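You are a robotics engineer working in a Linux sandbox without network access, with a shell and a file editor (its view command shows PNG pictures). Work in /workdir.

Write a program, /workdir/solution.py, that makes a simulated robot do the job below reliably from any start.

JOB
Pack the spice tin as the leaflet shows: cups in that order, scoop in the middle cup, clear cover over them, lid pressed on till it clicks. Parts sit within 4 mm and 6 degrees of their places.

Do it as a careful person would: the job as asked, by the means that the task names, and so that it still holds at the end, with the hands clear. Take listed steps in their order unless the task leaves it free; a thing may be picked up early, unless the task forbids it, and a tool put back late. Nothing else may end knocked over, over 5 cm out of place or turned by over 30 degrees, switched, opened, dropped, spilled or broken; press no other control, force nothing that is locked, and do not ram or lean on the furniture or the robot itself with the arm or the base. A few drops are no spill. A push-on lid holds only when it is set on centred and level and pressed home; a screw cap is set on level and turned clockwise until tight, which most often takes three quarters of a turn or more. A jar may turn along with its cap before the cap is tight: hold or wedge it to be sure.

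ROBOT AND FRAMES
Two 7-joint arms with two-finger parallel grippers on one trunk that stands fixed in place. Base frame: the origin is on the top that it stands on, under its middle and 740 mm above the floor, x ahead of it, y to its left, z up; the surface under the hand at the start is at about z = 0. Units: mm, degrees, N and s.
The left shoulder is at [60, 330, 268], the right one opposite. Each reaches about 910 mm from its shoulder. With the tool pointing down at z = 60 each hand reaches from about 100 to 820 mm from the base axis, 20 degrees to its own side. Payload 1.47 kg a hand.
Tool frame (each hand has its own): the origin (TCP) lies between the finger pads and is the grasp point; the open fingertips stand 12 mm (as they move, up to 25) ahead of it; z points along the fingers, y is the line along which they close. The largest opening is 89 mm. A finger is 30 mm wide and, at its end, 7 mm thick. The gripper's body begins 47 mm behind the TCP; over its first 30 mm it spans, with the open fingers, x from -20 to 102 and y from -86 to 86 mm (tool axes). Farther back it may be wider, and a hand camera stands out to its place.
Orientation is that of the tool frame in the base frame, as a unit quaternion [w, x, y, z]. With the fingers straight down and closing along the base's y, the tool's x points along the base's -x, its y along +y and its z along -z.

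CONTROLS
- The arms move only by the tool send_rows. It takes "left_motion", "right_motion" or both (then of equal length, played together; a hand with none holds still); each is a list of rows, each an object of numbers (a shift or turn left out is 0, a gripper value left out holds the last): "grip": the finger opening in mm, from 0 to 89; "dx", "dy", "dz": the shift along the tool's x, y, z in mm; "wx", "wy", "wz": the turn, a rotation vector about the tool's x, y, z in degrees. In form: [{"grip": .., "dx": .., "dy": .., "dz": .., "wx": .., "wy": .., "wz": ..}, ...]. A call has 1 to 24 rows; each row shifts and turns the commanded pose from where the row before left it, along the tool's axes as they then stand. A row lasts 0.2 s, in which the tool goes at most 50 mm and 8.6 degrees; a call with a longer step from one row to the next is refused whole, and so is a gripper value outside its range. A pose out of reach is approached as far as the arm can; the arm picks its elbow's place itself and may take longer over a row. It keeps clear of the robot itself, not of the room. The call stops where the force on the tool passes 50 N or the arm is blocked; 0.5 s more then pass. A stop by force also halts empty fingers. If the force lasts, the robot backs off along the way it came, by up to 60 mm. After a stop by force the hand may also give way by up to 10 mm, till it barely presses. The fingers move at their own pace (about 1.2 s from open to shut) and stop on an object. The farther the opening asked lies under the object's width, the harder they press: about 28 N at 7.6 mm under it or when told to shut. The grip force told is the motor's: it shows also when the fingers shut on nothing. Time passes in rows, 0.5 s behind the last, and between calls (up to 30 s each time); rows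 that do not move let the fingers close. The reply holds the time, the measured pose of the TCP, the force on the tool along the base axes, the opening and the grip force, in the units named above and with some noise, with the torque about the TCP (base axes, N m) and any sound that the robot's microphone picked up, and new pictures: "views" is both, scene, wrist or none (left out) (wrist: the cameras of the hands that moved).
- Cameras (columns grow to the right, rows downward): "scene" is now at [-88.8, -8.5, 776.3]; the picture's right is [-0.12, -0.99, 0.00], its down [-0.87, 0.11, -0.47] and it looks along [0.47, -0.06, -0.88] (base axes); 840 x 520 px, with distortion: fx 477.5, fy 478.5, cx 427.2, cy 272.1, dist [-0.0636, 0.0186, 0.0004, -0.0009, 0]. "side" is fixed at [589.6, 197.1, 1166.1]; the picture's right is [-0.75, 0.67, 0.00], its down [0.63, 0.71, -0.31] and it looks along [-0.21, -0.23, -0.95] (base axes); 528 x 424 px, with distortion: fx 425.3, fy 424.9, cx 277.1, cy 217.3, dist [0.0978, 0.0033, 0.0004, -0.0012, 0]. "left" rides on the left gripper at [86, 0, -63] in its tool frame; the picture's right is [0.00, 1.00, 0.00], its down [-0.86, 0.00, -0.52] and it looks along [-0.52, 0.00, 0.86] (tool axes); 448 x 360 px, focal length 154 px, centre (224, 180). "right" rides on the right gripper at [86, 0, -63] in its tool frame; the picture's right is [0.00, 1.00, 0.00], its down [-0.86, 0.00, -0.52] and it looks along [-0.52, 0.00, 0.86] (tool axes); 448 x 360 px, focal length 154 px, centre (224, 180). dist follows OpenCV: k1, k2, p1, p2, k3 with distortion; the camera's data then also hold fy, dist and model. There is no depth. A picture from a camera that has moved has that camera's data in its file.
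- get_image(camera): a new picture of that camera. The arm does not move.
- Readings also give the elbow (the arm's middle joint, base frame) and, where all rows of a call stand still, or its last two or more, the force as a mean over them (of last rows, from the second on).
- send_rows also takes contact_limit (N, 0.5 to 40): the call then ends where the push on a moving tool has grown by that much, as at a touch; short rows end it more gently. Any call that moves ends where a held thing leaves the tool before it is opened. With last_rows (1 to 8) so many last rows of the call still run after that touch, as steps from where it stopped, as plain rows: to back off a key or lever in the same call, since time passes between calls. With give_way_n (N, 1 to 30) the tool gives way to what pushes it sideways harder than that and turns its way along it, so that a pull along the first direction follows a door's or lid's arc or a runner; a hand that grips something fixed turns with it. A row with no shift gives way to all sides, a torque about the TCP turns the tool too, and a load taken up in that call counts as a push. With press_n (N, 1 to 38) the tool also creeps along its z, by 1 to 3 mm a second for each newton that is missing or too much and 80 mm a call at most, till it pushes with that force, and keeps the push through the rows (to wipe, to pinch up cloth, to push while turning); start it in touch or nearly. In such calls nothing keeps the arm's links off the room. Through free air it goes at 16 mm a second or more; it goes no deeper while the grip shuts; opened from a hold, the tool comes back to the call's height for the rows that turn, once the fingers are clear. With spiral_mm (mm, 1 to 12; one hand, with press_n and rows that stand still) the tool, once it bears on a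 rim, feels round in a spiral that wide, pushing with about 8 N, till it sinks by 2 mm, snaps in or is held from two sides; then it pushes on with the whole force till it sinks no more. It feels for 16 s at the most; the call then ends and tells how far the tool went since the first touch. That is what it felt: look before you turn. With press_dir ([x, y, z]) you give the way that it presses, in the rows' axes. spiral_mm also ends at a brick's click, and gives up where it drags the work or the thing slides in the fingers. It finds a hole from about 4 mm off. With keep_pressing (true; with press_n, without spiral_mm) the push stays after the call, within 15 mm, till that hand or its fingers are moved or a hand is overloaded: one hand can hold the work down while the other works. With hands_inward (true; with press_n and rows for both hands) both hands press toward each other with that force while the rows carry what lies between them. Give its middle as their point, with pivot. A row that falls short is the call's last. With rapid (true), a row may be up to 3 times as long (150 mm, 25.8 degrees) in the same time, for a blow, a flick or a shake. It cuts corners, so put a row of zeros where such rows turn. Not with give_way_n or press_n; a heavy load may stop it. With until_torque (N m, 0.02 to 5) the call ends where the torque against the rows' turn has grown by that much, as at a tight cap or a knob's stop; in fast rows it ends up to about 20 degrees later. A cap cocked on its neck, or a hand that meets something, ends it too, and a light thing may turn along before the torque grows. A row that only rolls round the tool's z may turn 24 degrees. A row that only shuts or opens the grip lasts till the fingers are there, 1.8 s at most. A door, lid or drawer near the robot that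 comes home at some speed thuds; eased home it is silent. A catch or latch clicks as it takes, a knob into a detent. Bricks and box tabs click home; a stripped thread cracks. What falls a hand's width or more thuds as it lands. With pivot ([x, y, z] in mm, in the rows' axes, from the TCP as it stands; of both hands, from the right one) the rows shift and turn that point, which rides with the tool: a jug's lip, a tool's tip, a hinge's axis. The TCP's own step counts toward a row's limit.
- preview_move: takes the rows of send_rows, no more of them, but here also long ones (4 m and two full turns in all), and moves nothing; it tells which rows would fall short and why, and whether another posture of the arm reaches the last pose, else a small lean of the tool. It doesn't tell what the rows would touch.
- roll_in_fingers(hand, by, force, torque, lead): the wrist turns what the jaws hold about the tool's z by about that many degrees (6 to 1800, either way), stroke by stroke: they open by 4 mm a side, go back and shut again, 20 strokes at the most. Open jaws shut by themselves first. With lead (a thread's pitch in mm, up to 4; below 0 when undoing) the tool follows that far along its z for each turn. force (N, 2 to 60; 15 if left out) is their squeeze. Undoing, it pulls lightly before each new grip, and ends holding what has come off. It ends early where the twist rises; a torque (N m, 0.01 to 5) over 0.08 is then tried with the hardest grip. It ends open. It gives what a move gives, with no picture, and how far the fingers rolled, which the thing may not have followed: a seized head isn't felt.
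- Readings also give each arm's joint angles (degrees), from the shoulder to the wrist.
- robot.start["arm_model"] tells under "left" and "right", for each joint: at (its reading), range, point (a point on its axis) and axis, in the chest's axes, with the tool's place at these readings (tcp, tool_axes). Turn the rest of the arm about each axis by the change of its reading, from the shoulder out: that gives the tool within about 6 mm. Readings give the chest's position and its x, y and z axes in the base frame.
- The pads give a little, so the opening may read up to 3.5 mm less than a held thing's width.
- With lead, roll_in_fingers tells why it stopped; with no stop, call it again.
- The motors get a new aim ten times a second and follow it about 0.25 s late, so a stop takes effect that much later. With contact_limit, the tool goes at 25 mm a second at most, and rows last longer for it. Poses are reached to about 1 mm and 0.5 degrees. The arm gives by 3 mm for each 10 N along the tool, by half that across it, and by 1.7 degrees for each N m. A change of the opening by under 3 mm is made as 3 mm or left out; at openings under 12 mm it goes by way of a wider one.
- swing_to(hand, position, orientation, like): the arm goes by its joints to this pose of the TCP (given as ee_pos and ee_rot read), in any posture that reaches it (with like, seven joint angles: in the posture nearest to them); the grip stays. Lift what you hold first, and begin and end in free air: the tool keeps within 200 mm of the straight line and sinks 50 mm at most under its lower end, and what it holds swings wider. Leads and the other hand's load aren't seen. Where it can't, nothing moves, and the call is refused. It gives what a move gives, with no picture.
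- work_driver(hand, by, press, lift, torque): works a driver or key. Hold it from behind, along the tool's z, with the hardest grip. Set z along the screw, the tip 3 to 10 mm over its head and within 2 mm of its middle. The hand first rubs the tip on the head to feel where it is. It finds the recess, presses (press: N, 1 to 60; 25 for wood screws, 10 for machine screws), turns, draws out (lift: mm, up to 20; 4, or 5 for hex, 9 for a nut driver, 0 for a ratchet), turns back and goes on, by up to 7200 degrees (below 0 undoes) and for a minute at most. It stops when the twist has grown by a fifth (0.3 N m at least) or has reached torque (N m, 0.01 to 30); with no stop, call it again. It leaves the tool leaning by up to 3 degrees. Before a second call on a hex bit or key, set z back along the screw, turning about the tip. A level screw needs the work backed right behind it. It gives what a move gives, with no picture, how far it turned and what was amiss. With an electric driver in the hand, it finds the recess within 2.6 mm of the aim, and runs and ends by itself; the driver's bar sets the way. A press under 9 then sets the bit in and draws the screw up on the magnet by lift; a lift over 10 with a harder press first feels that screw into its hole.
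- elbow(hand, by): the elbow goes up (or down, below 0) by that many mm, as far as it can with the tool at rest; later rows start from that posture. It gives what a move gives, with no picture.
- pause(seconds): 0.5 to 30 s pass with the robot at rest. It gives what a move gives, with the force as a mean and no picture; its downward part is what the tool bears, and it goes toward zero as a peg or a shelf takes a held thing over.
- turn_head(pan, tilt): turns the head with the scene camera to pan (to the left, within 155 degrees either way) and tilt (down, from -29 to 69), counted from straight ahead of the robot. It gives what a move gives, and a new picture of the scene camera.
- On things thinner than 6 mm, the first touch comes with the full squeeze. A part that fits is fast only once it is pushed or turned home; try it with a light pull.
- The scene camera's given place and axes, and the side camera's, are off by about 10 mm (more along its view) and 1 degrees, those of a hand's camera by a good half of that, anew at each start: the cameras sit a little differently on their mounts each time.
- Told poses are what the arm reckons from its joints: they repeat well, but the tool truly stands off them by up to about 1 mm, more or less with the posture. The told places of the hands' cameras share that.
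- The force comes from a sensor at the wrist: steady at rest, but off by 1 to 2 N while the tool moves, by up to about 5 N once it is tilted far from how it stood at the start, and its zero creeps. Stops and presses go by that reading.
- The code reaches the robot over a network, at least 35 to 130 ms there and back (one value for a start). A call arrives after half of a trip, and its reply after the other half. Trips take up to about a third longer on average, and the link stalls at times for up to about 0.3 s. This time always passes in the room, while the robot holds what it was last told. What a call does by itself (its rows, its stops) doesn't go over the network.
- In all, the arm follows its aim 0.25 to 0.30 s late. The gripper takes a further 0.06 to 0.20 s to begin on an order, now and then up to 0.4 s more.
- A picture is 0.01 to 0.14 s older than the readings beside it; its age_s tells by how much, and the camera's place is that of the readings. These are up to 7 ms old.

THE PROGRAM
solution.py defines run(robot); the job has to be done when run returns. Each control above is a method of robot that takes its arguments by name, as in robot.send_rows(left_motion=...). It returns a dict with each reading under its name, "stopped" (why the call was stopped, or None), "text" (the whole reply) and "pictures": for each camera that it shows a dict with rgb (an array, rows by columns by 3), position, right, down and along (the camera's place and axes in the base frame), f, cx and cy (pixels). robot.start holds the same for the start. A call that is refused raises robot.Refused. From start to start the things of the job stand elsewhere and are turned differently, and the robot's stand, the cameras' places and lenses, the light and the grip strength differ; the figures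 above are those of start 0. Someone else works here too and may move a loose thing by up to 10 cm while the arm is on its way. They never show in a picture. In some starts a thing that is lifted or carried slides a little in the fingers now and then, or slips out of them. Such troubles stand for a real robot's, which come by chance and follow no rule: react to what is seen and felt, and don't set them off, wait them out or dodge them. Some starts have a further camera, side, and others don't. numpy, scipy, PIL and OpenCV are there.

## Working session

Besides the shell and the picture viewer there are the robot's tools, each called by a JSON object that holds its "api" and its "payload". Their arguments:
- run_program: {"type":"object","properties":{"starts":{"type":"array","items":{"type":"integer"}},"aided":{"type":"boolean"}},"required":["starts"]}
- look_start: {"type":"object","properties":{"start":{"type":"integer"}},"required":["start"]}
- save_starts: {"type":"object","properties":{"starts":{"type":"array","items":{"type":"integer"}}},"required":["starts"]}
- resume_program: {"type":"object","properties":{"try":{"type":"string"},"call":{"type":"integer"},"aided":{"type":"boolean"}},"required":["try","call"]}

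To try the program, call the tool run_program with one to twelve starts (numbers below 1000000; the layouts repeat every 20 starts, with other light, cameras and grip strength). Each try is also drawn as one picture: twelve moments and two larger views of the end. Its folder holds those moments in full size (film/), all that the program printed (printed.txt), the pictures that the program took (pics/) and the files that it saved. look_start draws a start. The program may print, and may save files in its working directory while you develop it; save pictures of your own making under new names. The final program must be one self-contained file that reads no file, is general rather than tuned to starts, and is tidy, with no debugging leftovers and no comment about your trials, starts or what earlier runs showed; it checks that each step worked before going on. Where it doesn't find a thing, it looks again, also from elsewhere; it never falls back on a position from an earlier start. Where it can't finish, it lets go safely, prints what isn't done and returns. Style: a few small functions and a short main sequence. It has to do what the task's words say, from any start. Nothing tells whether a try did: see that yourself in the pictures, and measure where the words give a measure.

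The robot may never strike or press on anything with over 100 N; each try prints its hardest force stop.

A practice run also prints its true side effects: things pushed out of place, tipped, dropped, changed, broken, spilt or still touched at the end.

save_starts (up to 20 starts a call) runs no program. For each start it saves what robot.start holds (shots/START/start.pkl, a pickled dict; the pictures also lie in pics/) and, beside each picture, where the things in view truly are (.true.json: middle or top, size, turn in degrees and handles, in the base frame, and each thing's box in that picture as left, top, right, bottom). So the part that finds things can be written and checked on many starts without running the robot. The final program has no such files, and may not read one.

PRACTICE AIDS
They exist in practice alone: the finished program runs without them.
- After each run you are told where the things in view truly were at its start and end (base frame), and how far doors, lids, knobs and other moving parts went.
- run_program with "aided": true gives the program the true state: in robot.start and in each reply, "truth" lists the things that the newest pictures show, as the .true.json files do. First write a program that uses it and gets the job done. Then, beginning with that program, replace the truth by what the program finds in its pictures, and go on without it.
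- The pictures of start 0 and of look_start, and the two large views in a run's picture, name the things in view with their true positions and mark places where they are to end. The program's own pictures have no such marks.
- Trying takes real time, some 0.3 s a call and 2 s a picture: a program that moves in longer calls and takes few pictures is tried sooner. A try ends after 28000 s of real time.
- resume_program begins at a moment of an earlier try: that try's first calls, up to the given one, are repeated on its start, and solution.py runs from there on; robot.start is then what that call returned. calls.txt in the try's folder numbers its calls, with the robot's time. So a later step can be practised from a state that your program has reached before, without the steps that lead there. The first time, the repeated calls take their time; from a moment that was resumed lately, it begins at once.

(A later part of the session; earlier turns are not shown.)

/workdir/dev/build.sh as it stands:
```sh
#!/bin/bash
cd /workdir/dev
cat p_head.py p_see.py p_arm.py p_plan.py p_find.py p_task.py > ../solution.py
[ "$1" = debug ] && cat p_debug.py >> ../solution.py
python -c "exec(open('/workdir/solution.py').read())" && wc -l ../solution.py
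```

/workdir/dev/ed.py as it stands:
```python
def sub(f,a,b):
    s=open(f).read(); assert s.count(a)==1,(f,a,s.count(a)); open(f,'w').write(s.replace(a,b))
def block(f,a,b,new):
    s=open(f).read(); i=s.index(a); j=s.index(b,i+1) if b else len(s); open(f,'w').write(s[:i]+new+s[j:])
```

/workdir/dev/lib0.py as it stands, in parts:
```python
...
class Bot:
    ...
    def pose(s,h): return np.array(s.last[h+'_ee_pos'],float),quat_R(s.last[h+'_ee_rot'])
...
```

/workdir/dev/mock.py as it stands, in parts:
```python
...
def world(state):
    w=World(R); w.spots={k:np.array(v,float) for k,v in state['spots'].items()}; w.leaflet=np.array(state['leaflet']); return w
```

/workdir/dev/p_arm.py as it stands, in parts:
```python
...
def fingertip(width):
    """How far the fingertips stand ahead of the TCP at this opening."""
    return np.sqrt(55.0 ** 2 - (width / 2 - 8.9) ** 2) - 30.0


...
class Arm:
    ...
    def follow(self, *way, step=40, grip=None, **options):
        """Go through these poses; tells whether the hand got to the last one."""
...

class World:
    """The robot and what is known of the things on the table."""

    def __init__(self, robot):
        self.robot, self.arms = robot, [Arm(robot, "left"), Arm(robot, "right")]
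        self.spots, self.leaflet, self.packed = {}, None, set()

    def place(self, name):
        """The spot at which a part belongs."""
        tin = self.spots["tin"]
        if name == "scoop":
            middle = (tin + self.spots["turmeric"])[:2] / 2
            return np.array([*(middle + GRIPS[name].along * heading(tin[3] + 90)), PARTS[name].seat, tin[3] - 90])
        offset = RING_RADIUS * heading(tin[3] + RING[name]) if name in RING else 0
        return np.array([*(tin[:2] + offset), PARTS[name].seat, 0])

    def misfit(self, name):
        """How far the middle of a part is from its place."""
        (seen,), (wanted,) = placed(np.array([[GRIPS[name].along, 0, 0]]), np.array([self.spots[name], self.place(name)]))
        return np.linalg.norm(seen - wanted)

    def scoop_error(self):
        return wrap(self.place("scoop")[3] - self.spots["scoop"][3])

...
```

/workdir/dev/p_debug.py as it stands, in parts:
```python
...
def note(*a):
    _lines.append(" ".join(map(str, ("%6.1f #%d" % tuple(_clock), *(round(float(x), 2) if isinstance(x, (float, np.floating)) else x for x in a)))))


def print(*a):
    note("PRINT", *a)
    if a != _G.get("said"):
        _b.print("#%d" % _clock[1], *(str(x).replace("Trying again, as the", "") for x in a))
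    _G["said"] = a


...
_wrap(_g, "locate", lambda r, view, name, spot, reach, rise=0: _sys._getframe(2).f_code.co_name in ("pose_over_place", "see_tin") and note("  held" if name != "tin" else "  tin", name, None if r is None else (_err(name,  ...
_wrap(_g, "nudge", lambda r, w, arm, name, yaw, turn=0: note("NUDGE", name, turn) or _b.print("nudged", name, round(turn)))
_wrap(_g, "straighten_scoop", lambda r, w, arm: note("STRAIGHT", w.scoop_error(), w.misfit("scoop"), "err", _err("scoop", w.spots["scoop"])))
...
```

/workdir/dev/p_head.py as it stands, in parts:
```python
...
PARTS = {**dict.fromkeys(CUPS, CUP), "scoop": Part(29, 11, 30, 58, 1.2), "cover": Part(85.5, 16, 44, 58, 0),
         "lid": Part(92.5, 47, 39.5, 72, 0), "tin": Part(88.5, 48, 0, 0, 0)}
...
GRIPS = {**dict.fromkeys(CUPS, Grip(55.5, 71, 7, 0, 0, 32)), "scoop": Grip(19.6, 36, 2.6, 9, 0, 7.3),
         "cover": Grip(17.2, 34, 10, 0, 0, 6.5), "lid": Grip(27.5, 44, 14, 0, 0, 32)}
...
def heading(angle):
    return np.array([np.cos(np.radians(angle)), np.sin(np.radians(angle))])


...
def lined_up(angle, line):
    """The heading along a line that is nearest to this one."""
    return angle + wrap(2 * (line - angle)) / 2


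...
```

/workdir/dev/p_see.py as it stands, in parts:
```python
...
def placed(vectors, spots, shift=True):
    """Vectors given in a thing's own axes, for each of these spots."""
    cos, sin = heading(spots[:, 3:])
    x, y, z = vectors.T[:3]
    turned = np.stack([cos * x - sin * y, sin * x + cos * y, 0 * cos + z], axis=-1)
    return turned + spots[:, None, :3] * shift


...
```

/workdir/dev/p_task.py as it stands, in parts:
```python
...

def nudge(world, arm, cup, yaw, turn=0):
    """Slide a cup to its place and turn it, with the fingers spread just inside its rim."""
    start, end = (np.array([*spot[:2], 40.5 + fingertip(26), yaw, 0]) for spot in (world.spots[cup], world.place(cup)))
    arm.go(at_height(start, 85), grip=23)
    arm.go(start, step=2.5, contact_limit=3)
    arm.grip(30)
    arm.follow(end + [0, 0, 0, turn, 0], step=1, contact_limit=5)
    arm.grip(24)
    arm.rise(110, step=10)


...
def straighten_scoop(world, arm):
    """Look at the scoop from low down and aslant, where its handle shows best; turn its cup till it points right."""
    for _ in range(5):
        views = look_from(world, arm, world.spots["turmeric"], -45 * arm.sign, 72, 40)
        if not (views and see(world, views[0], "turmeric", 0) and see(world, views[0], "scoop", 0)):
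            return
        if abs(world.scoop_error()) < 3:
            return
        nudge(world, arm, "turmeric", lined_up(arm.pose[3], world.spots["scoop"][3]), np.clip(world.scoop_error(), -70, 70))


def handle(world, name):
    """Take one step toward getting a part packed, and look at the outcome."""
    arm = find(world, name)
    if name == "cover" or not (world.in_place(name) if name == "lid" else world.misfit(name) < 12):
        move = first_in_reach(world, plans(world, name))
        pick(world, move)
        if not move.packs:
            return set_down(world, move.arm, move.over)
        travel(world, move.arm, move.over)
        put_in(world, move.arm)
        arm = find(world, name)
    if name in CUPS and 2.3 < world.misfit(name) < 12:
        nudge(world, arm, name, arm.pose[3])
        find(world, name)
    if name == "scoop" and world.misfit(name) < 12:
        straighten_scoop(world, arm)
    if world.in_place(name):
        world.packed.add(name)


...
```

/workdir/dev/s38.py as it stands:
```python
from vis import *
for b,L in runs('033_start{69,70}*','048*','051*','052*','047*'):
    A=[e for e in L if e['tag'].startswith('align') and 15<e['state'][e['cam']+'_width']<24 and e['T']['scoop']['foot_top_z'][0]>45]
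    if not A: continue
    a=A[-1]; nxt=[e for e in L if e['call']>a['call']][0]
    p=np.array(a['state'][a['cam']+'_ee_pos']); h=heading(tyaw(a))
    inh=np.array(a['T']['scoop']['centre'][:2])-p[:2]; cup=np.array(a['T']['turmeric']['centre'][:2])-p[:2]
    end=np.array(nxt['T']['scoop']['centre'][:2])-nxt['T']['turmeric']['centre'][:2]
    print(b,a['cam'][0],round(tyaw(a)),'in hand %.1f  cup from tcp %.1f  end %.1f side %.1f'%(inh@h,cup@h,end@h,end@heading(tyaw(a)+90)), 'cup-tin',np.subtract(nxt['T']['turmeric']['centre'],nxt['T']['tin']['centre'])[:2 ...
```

```bash
cd /workdir/dev; sed -i "s/for b,L in runs(.*):/for b,L in runs('048*','054*'):/" s38.py; python s38.py; grep -h STRAIGHT ../runs/054*/notes.txt ../runs/048*/notes.txt | cut -c1-150; grep -h -E "GOOD|BAD" ../runs/054*/printed.txt ../runs/048*/printed.txt | cut -c1-150
```

```text
048_start72 r 90 in hand 1.7  cup from tcp 0.7  end 1.0 side 0.0 cup-tin [-2. -1.]
048_start81 r 90 in hand 0.4  cup from tcp -0.6  end 2.0 side 0.0 cup-tin [1. 0.]
048_start83 r 90 in hand 0.6  cup from tcp 1.6  end -1.0 side 1.0 cup-tin [ 0. -2.]
048_start84 r 90 in hand -1.0  cup from tcp 2.0  end -2.0 side -1.0 cup-tin [-1.  1.]
048_start85 r 90 in hand 1.6  cup from tcp 2.6  end -1.0 side 2.0 cup-tin [ 0. -1.]
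048_start87 r 90 in hand -0.3  cup from tcp -0.3  end -0.0 side 1.0 cup-tin [0. 0.]
048_start88 r 90 in hand 0.4  cup from tcp 0.4  end 1.0 side -1.0 cup-tin [1. 0.]
048_start89 r 90 in hand -0.5  cup from tcp 1.5  end -2.0 side 0.0 cup-tin [0. 0.]
048_start90 r 90 in hand -0.5  cup from tcp -0.5  end 0.0 side 0.0 cup-tin [0. 0.]
048_start91 r 90 in hand -0.5  cup from tcp 0.5  end 0.0 side 0.0 cup-tin [0. 0.]
054_start100 r -90 in hand -0.2  cup from tcp -1.2  end 0.0 side 0.0 cup-tin [1. 1.]
054_start104 r 90 in hand -0.1  cup from tcp -0.1  end 0.0 side 0.0 cup-tin [0. 0.]
054_start82 r 90 in hand 1.6  cup from tcp 1.6  end 1.0 side -2.0 cup-tin [0. 2.]
054_start86 r -90 in hand 0.6  cup from tcp -0.4  end 0.0 side -1.0 cup-tin [-1. -1.]
054_start92 r 90 in hand 0.1  cup from tcp 1.1  end 1.0 side 0.0 cup-tin [-2. -1.]
054_start93 r 90 in hand 0.8  cup from tcp 1.8  end -1.0 side 2.0 cup-tin [ 1. -1.]
054_start94 r 90 in hand 0.4  cup from tcp 1.4  end -1.0 side 2.0 cup-tin [ 1. -2.]
054_start95 r -90 in hand 0.7  cup from tcp 1.7  end -3.0 side 1.0 cup-tin [ 1. -1.]
054_start96 r 90 in hand -3.1  cup from tcp -0.1  end -3.0 side 0.0 cup-tin [0. 0.]
054_start97 r -90 in hand -2.2  cup from tcp 0.8  end -4.0 side 1.0 cup-tin [ 0. -2.]
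054_start98 l -90 in hand -0.1  cup from tcp -0.1  end 0.0 side 0.0 cup-tin [0. 0.]
054_start99 r 90 in hand -0.1  cup from tcp 1.9  end -1.0 side 2.0 cup-tin [ 1. -1.]
 464.6 #361 STRAIGHT -0.44 0.24 err [-0.9 -0.9  0.  -0.6]
 399.2 #320 STRAIGHT -0.58 0.9 err [ 1.5 -0.   0.  -1.4]
 410.9 #328 STRAIGHT -0.26 1.83 err [ 0.1  0.7  0.  -1.7]
 448.3 #368 STRAIGHT 0.7 1.02 err [ 0.4 -0.5  0.   0.3]
 423.8 #339 STRAIGHT 1.18 1.69 err [-1.5  0.3  0.  -0.2]
 460.8 #372 STRAIGHT 0.1 1.51 err [-1.1  0.1  0.  -0.1]
 397.7 #326 STRAIGHT 2.02 2.42 err [-1.3 -1.3  0.  -0. ]
 488.7 #363 STRAIGHT 0.92 3.05 err [ 0.1  0.6  0.  -1.9]
 466.8 #344 STRAIGHT 2.0 2.92 err [-1.   0.3  0.  -1. ]
 735.1 #542 STRAIGHT -0.1 2.92 err [-0.9 -0.   0.   0.1]
 535.7 #384 STRAIGHT -0.7 0.38 err [-1.   0.1  0.  -0.3]
 490.0 #406 STRAIGHT 1.1 2.21 err [-0.7 -0.4  0.  -1.1]
 449.0 #337 STRAIGHT 0.82 1.36 err [ 0.8 -0.6  0.   0.2]
 369.1 #307 STRAIGHT -0.6 1.58 err [-2.   0.6  0.  -0.4]
 333.6 #280 STRAIGHT -1.68 1.34 err [-1.8  0.1  0.   0.7]
 418.9 #339 STRAIGHT -0.7 1.18 err [-0.4 -1.1  0.  -0.3]
 444.8 #355 STRAIGHT 0.54 1.25 err [-1.4 -1.9  0.   0.5]
 425.8 #338 STRAIGHT 2.12 1.06 err [-2.2  0.5  0.  -1.1]
 393.4 #305 STRAIGHT -2.46 1.87 err [0.4 0.4 0.  0.5]
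 390.4 #296 STRAIGHT 1.86 1.96 err [ 1.8 -1.2  0.  -1.9]
 409.9 #330 STRAIGHT 0.68 0.9 err [-0.9  1.4  0.   0.3]
 456.8 #345 STRAIGHT 2.12 0.62 err [ 0.8  0.2  0.  -1.1]
#439 GOOD len 1.4, fen 0.8, cum 1.1, ura 0.3, mus 0.8, chi 1.1, tur 1.4, sco 1.4 +1deg, cov 1.4, lid 0.0 turn 0
#398 GOOD len 0.8, fen 1.1, cum 0.5, ura 1.1, mus 0.8, chi 0.5, tur 1.0, sco 1.4 +2deg, cov 2.0, lid 0.0 turn 0
#406 GOOD len 1.8, fen 0.8, cum 1.5, ura 1.8, mus 0.8, chi 1.8, tur 2.0, sco 3.6 +2deg, cov 1.0, lid 0.0 turn 0
#446 GOOD len 0.3, fen 0.8, cum 0.5, ura 2.2, mus 1.1, chi 1.8, tur 1.0, sco 1.4 -1deg, cov 1.0, lid 0.0 turn 0
#441 GOOD len 0.8, fen 1.8, cum 0.5, ura 1.8, mus 0.8, chi 1.8, tur 1.4, sco 2.0 -1deg, cov 1.4, lid 0.0 turn 0
#450 GOOD len 1.8, fen 1.8, cum 1.1, ura 1.8, mus 1.4, chi 1.8, tur 1.4, sco 1.4 +0deg, cov 1.0, lid 0.0 turn 0
#406 GOOD len 1.2, fen 1.1, cum 0.5, ura 1.1, mus 1.9, chi 1.1, tur 2.2, sco 2.8 -2deg, cov 1.0, lid 0.0 turn 0
#450 BAD len 0.8, fen 0.3, cum 1.1, ura 0.3, mus 2.3, chi 1.1, tur 1.4, sco 4.1 +0deg, cov 1.0, lid 0.0 turn 0
#422 GOOD len 0.8, fen 0.8, cum 1.1, ura 0.8, mus 1.4, chi 0.5, tur 1.0, sco 2.0 -1deg, cov 1.4, lid 0.0 turn 0
#626 GOOD len 1.7, fen 0.3, cum 2.1, ura 1.8, mus 1.4, chi 1.5, tur 2.2, sco 2.0 +1deg, cov 1.0, lid 0.0 turn 0
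#457 GOOD len 1.8, fen 1.5, cum 0.5, ura 1.5, mus 1.2, chi 0.5, tur 1.4, sco 1.0 +1deg, cov 1.0, lid 0.0 turn 0
#510 GOOD len 0.3, fen 1.1, cum 2.5, ura 1.1, mus 0.8, chi 0.5, tur 1.4, sco 1.4 +0deg, cov 1.0, lid 0.0 turn 0
#406 GOOD len 1.4, fen 0.3, cum 1.1, ura 0.3, mus 1.4, chi 2.7, tur 2.2, sco 2.0 +0deg, cov 1.0, lid 0.0 turn 0
#375 GOOD len 0.3, fen 1.7, cum 0.5, ura 1.7, mus 1.2, chi 1.8, tur 1.0, sco 2.2 +1deg, cov 1.4, lid 0.0 turn 0
#620 BAD len 1.9, fen 0.8, cum 0.5, ura 2.1, mus 1.1, chi 365.9 z-4, tur 237.5 z-4, sco 226.2 z-30 -169deg, cov 487.1 z-44, lid 475.4 z-40 turn 0
#349 GOOD len 1.2, fen 2.4, cum 0.5, ura 1.1, mus 1.9, chi 1.1, tur 1.0, sco 2.2 +1deg, cov 1.0, lid 0.0 turn 0
#412 GOOD len 2.2, fen 0.8, cum 0.5, ura 1.1, mus 1.4, chi 2.5, tur 0.0, sco 2.0 +1deg, cov 1.0, lid 0.0 turn 0
#424 GOOD len 1.8, fen 1.5, cum 0.5, ura 1.1, mus 0.3, chi 0.5, tur 1.4, sco 2.2 -1deg, cov 1.4, lid 0.0 turn 0
#422 BAD len 1.2, fen 1.1, cum 1.1, ura 1.8, mus 1.9, chi 2.7, tur 1.4, sco 368.9 z-30 +154deg, cov 541.3 z-44, lid 338.7 z-40 turn 0
#408 GOOD len 0.8, fen 2.4, cum 0.5, ura 1.1, mus 1.2, chi 1.1, tur 1.4, sco 1.0 -1deg, cov 0.0, lid 0.0 turn 0
#375 GOOD len 1.4, fen 0.8, cum 1.1, ura 1.5, mus 1.1, chi 1.1, tur 1.4, sco 3.0 +2deg, cov 0.0, lid 0.0 turn 0
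#365 GOOD len 1.9, fen 1.2, cum 2.1, ura 1.9, mus 2.3, chi 2.7, tur 0.0, sco 2.0 +0deg, cov 1.4, lid 0.0 turn 0
#399 GOOD len 1.1, fen 2.6, cum 1.1, ura 1.4, mus 2.3, chi 1.1, tur 1.4, sco 0.0 -1deg, cov 1.0, lid 0.0 turn 0
#414 GOOD len 1.3, fen 1.9, cum 1.1, ura 0.8, mus 1.4, chi 1.1, tur 1.4, sco 1.4 -1deg, cov 2.2, lid 0.0 turn 0
```

```bash
cd /workdir; for s in 96 97 82; do echo == $s; grep -n -E "scoop|NUDGE tur|STRAIGHT" runs/054_start$s/notes.txt | sed 's/array//g; s/  */ /g' | cut -c1-170 | grep -v SEARCH; done; grep -h "sight scoop True" runs/054*/notes.txt runs/048*/notes.txt | grep -v "off place" | sed 's/  */ /g' | cut -c1-110 | head -70
```

```text
== 96
249: 434.9 #318 sight scoop True [ 303.9 -309.5 0. 116.5] err [ 1. -1.4 0. 0.5] tilt 0
250: 434.9 #319 PLAN scoop right 19.6 [ 299.9 -301.4 32.3 -63.5 0. ] [341. 0. 90.3 90. 0. ] packs
252: 437.6 #322 sight scoop True [ 303.9 -309.7 0. 116.9] err [ 1. -1.7 0. 0.9] tilt 0
254: 439.3 #324 sight scoop True [ 304. -310.5 0. 116.9] err [ 1.1 -2.4 0. 0.9] tilt 0
264: 458.0 #335 lower scoop 31.2 31.19 [0.2, 0.6, -0.3] [-0.09, 0.04, 0.0]
269: 463.9 #341 sight scoop True [339.6 6.7 30. -91.5] err [-1.6 0.7 0. -0.5] tilt 0 off place [-1.2 -2.5 0. -1.5]
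271: 466.8 #344 STRAIGHT 2.0 2.92 err [-1. 0.3 0. -1. ]
== 97
387: 697.4 #516 sight scoop True [462.3 -82.4 0. 70. ] err [ 0.6 -0. 0. 1. ] tilt 0
388: 697.4 #517 PLAN scoop right 19.6 [465.4 -74. 32.3 70. 0. ] [340. -0.7 90.3 -90. 0. ] packs
390: 702.9 #520 sight scoop True [461.5 -82.5 0. 65.5] err [-0.3 -0.1 0. -3.5] tilt 0
392: 704.6 #522 sight scoop True [461.7 -82.5 0. 67.7] err [-0.1 -0.1 0. -1.3] tilt 0
402: 723.7 #533 lower scoop 31.2 31.35 [0.4, 0.2, -0.1] [0.02, 0.05, -0.01]
407: 730.2 #539 sight scoop True [340.8 10.7 30. -89.1] err [-0.2 -0.3 0. 0.9] tilt 0 off place [0.7 2.2 0. 0.9]
409: 735.1 #542 STRAIGHT -0.1 2.92 err [-0.9 -0. 0. 0.1]
== 82
233: 342.5 #283 sight scoop True [379.7 -30.3 0. 99.5] err [-0. 1.5 0. -1.5] tilt 0
234: 342.5 #284 PLAN scoop right 19.6 [378.2 -21.4 32.3 -80.5 0. ] [340.3 202.2 90.3 90. 0. ] packs
236: 344.8 #287 sight scoop True [378.9 -30.4 0. 99.2] err [-0.9 1.4 0. -1.8] tilt 0
238: 346.4 #289 sight scoop True [378.8 -30.3 0. 98.5] err [-0.9 1.5 0. -2.5] tilt 0
248: 366.4 #301 lower scoop 31.2 31.22 [-0.1, 0.1, -0.1] [-0.02, -0.02, 0.01]
257: 394.0 #316 sight scoop True [339.6 212.6 30. -76.2] err [-0.5 0.8 0. 1.8] tilt 0 off place [-0.5 2.5 0. 13.8]
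265: 408.4 #325 NUDGE turmeric -10.72
267: 410.9 #328 STRAIGHT -0.26 1.83 err [ 0.1 0.7 0. -1.7]
 427.9 #335 sight scoop True [ 562.9 -293.9 0. -158.2] err [-0.4 -0.4 0. -1.2] tilt 0
 437.4 #340 sight scoop True [ 562.9 -294.4 0. -156. ] err [-0.3 -1. 0. 1. ] tilt 0
 438.8 #342 sight scoop True [ 563.3 -294.6 0. -157.5] err [-0. -1.1 0. -0.5] tilt 0
 370.6 #294 sight scoop True [384.1 -90.4 0. 114.7] err [ 1.1 -0.3 0. -1.3] tilt 0
 372.4 #298 sight scoop True [384.2 -90.4 0. 114.7] err [ 1.3 -0.3 0. -1.3] tilt 0
 373.8 #300 sight scoop True [384.1 -90.5 0. 115.7] err [ 1.1 -0.4 0. -0.3] tilt 0
 342.5 #283 sight scoop True [379.7 -30.3 0. 99.5] err [-0. 1.5 0. -1.5] tilt 0
 344.8 #287 sight scoop True [378.9 -30.4 0. 99.2] err [-0.9 1.4 0. -1.8] tilt 0
 346.4 #289 sight scoop True [378.8 -30.3 0. 98.5] err [-0.9 1.5 0. -2.5] tilt 0
 376.8 #313 sight scoop True [ 153.2 -264. 0. 66.5] err [ 1.1 -0.9 0. 2.5] tilt 0
 380.4 #317 sight scoop True [ 151.4 -263.8 0. 65.2] err [-0.6 -0.7 0. 1.2] tilt 0
 381.9 #319 sight scoop True [ 151.9 -263.7 0. 65.4] err [-0.2 -0.6 0. 1.4] tilt 0
 404.2 #334 sight scoop True [ 232.3 -179.7 0. 50.6] err [ 1.3 -0. 0. 2.6] tilt 0
 406.6 #338 sight scoop True [ 232. -179.8 0. 49.8] err [ 1. -0.1 0. 1.8] tilt 0
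 408.0 #340 sight scoop True [ 231.9 -180. 0. 48.8] err [ 0.9 -0.4 0. 0.8] tilt 0
 367.1 #292 sight scoop True [ 251.9 -281.7 0. 121.4] err [-0.7 0. 0. 0.4] tilt 0
 369.4 #296 sight scoop True [ 252.3 -282.1 0. 121.2] err [-0.4 -0.4 0. 0.2] tilt 0
 370.9 #298 sight scoop True [ 252.1 -282.1 0. 121. ] err [-0.5 -0.4 0. -0. ] tilt 0
 398.2 #314 sight scoop True [ 268. -240.1 0. 266.6] err [-2. -0. 0. 2.6] tilt 0
 399.7 #318 sight scoop True [ 268. -239.8 0. 267.3] err [-2. 0.2 0. 3.3] tilt 0
 401.2 #320 sight scoop True [ 268.8 -240. 0. 265.4] err [-1.1 0. 0. 1.4] tilt 0
 402.6 #325 sight scoop True [ 180. -173.9 0. 24.4] err [-0.8 -0.1 0. -0.6] tilt 0
 404.8 #329 sight scoop True [ 180.3 -173.5 0. 25.4] err [-0.5 0.3 0. 0.4] tilt 0
 406.2 #331 sight scoop True [ 180.1 -173.9 0. 26.9] err [-0.7 -0.1 0. 1.9] tilt 0
 428.1 #346 sight scoop True [ 200.8 -150.3 0. -0.6] err [-1.2 0.7 0. -0.6] tilt 0
 436.8 #351 sight scoop True [ 201.1 -151. 0. -0.1] err [-0.9 -0. 0. -0.1] tilt 0
 438.2 #353 sight scoop True [ 201.3 -151.3 0. -0.4] err [-0.7 -0.3 0. -0.4] tilt 0
 358.9 #292 sight scoop True [ 276.5 -565.4 0. -181.4] err [ 0.5 -0.4 0. -1.4] tilt 0
 360.5 #296 sight scoop True [ 275.8 -564.9 0. -180.3] err [-0.2 0.1 0. -0.3] tilt 0
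 361.9 #298 sight scoop True [ 275.6 -564.9 0. -179.9] err [-0.4 0.1 0. 0.1] tilt 0
 412.0 #313 sight scoop True [ 243. -191.4 0. 19.2] err [1.5 1.5 0. 0.2] tilt 0
 428.1 #324 sight scoop True [ 242.4 -191.6 0. 19.4] err [0.9 1.4 0. 0.4] tilt 0
 429.6 #326 sight scoop True [ 241.8 -191.3 0. 18.2] err [ 0.3 1.7 0. -0.8] tilt 0
 434.9 #318 sight scoop True [ 303.9 -309.5 0. 116.5] err [ 1. -1.4 0. 0.5] tilt 0
 437.6 #322 sight scoop True [ 303.9 -309.7 0. 116.9] err [ 1. -1.7 0. 0.9] tilt 0
 439.3 #324 sight scoop True [ 304. -310.5 0. 116.9] err [ 1.1 -2.4 0. 0.9] tilt 0
 697.4 #516 sight scoop True [462.3 -82.4 0. 70. ] err [ 0.6 -0. 0. 1. ] tilt 0
 702.9 #520 sight scoop True [461.5 -82.5 0. 65.5] err [-0.3 -0.1 0. -3.5] tilt 0
 704.6 #522 sight scoop True [461.7 -82.5 0. 67.7] err [-0.1 -0.1 0. -1.3] tilt 0
 497.0 #352 sight scoop True [498.4 56.3 0. -57.9] err [-1.9 0.7 0. 0.1] tilt 0
 512.2 #363 sight scoop True [498.9 55.9 0. -57. ] err [-1.4 0.3 0. 1. ] tilt 0
 513.7 #365 sight scoop True [499.4 55.9 0. -59.3] err [-0.8 0.2 0. -1.3] tilt 0
 454.6 #379 sight scoop True [ 195.4 -166.2 0. 0.5] err [-0.6 -0.1 0. -0.5] tilt 0
 465.6 #385 sight scoop True [ 195.3 -166.8 0. -0.3] err [-0.7 -0.6 0. -1.3] tilt 0
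 467.0 #387 sight scoop True [ 195.6 -167.1 0. 1.2] err [-0.4 -1. 0. 0.2] tilt 0
 388.7 #290 sight scoop True [ 253.3 -281.7 0. 120.5] err [ 0.6 0. 0. -0.5] tilt 0
 391.4 #294 sight scoop True [ 252.9 -281.5 0. 120. ] err [ 0.2 0.2 0. -1. ] tilt 0
 393.0 #296 sight scoop True [ 252.6 -281.6 0. 120.1] err [ 0. 0.1 0. -0.9] tilt 0
 421.7 #312 sight scoop True [ 270.6 -240.7 0. 272.5] err [ 0.6 -0.7 0. 2.5] tilt 0
 423.6 #316 sight scoop True [ 270.6 -240.8 0. 272.1] err [ 0.6 -0.8 0. 2.1] tilt 0
 425.2 #318 sight scoop True [ 270.8 -241.3 0. 270.8] err [ 0.8 -1.3 0. 0.8] tilt 0
 340.8 #282 sight scoop True [ 276.7 -173.6 0. 147.3] err [ 0.1 1.2 0. -0.7] tilt 0
 343.1 #286 sight scoop True [ 276.6 -173.4 0. 147.5] err [-0. 1.3 0. -0.5] tilt 0
 344.6 #288 sight scoop True [ 275.9 -173.4 0. 147.3] err [-0.7 1.4 0. -0.7] tilt 0
 304.1 #254 sight scoop True [ 137.1 -125.6 0. 118.5] err [-0.1 -0.6 0. 0.5] tilt 0
 306.1 #258 sight scoop True [ 136.7 -125.8 0. 118.5] err [-0.5 -0.8 0. 0.5] tilt 0
 307.6 #260 sight scoop True [ 137. -125.6 0. 118. ] err [-0.3 -0.6 0. 0. ] tilt 0
 388.0 #313 sight scoop True [383.9 -90.5 0. 116.6] err [ 0.9 -0.4 0. 0.6] tilt 0
 390.1 #317 sight scoop True [383.6 -90.6 0. 115.6] err [ 0.7 -0.6 0. -0.4] tilt 0
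 391.6 #319 sight scoop True [383.7 -90.7 0. 115.6] err [ 0.7 -0.6 0. -0.4] tilt 0
 404.1 #321 sight scoop True [ 245.6 -169.9 0. 127.8] err [-2.1 -0.9 0. -1.2] tilt 0
 406.1 #325 sight scoop True [ 246. -170.4 0. 129.1] err [-1.7 -1.4 0. 0.1] tilt 0
 407.5 #327 sight scoop True [ 245.8 -169.8 0. 129.5] err [-1.9 -0.8 0. 0.5] tilt 0
 321.5 #261 sight scoop True [ 152.4 -264. 0. 66.2] err [ 0.4 -0.9 0. 2.2] tilt 0
 325.1 #265 sight scoop True [ 152.3 -263.6 0. 65.8] err [ 0.2 -0.5 0. 1.8] tilt 0
 326.5 #267 sight scoop True [ 151.6 -260. 0. 58.2] err [-0.4 3.1 0. -5.8] tilt 0
 333.5 #275 sight scoop True [ 152.4 -263.8 0. 64.7] err [ 0.4 -0.7 0. 0.7] tilt 0
 341.5 #285 sight scoop True [ 152.3 -262.9 0. 64.5] err [0.3 0.2 0. 0.5] tilt 0
 343.9 #289 sight scoop True [ 155.4 -245.4 0. -115. ] err [ 3.3 17.7 0. -179. ] tilt 0
 345.3 #291 sight scoop True [ 150.8 -264. 0. 61.4] err [-1.2 -0.9 0. -2.6] tilt 0
```

View /workdir/start0/pics/000_scene.png

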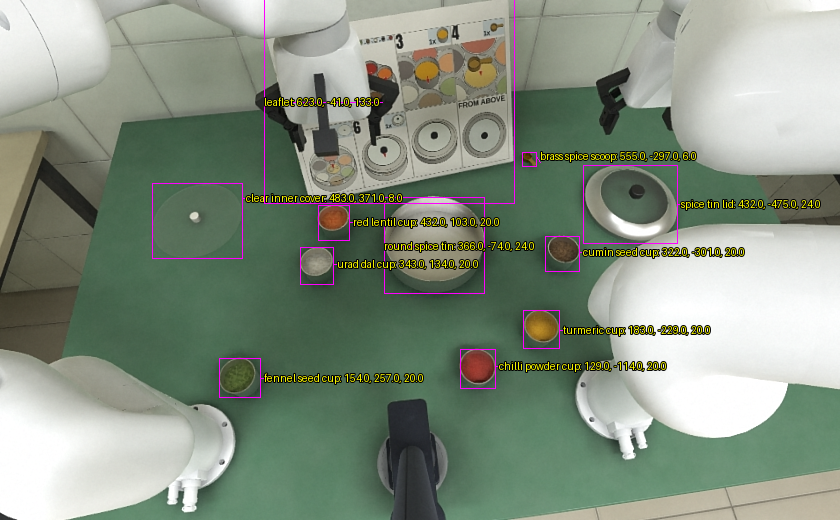

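```bash
cd /workdir/dev; cat > e1.py <<'EOF'
from ed import *
sub('p_arm.py','''        (seen,), (wanted,) = placed(np.array([[GRIPS[name].along, 0, 0]]), np.array([self.spots[name], self.place(name)]))
        return np.linalg.norm(seen - wanted)
''','''        return np.linalg.norm(middle(name, self.spots[name]) - middle(name, self.place(name)))
''')
sub('p_arm.py','''            middle = (tin + self.spots["turmeric"])[:2] / 2
            return np.array([*(middle + GRIPS[name].along * heading(tin[3] + 90)), PARTS[name].seat, tin[3] - 90])
''','''            bowl = (tin + self.spots["turmeric"])[:2] / 2 + GRIPS[name].along * heading(tin[3] + 90)
            return np.array([*bowl, PARTS[name].seat, tin[3] - 90])
''')
sub('p_arm.py','''class World:
''','''def middle(name, spot):
    return spot[:3] + [*(GRIPS[name].along * heading(spot[3])), 0]


class World:
''')
sub('p_task.py','''def nudge(world, arm, cup, yaw, turn=0):
    """Slide a cup to its place and turn it, with the fingers spread just inside its rim."""
    start, end = (np.array([*spot[:2], 40.5 + fingertip(26), yaw, 0]) for spot in (world.spots[cup], world.place(cup)))
''','''def nudge(arm, cup, yaw, shift, turn=0):
    """Shift and turn the cup at this spot, with the fingers spread just inside its rim."""
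    start = np.array([*cup[:2], 40.5 + fingertip(26), yaw, 0])
''')
sub('p_task.py','arm.follow(end + [0, 0, 0, turn, 0], step=1','arm.follow(start + [*shift[:2], 0, turn, 0], step=1')
sub('p_task.py','''turn its cup till it points right."""''','''correct it by moving its cup."""''')
sub('p_task.py','''        if abs(world.scoop_error()) < 3:
            return
        nudge(world, arm, "turmeric", lined_up(arm.pose[3], world.spots["scoop"][3]), np.clip(world.scoop_error(), -70, 70))
''','''        tin, cup, scoop = (world.spots[name] for name in ("tin", "turmeric", "scoop"))
        shift = tin[:2] - (cup[:2] + middle("scoop", scoop)[:2]) / 2
        if abs(world.scoop_error()) < 3 and np.linalg.norm(shift) < 1.8:
            return
        nudge(arm, cup, lined_up(arm.pose[3], scoop[3]), shift, np.clip(world.scoop_error(), -70, 70))
''')
sub('p_task.py','nudge(world, arm, name, arm.pose[3])','nudge(arm, world.spots[name], arm.pose[3], world.place(name) - world.spots[name])')
sub('p_debug.py','''lambda r, w, arm, name, yaw, turn=0: note("NUDGE", name, turn) or _b.print("nudged", name, round(turn)))''','''lambda r, arm, cup, yaw, shift, turn=0: note("NUDGE", cup, shift, turn) or _b.print("nudged", shift[:2], round(turn)))''')
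EOF
python e1.py; ./build.sh debug; cd ..; python -c "import solution"
```

```text
1238 ../solution.py
```

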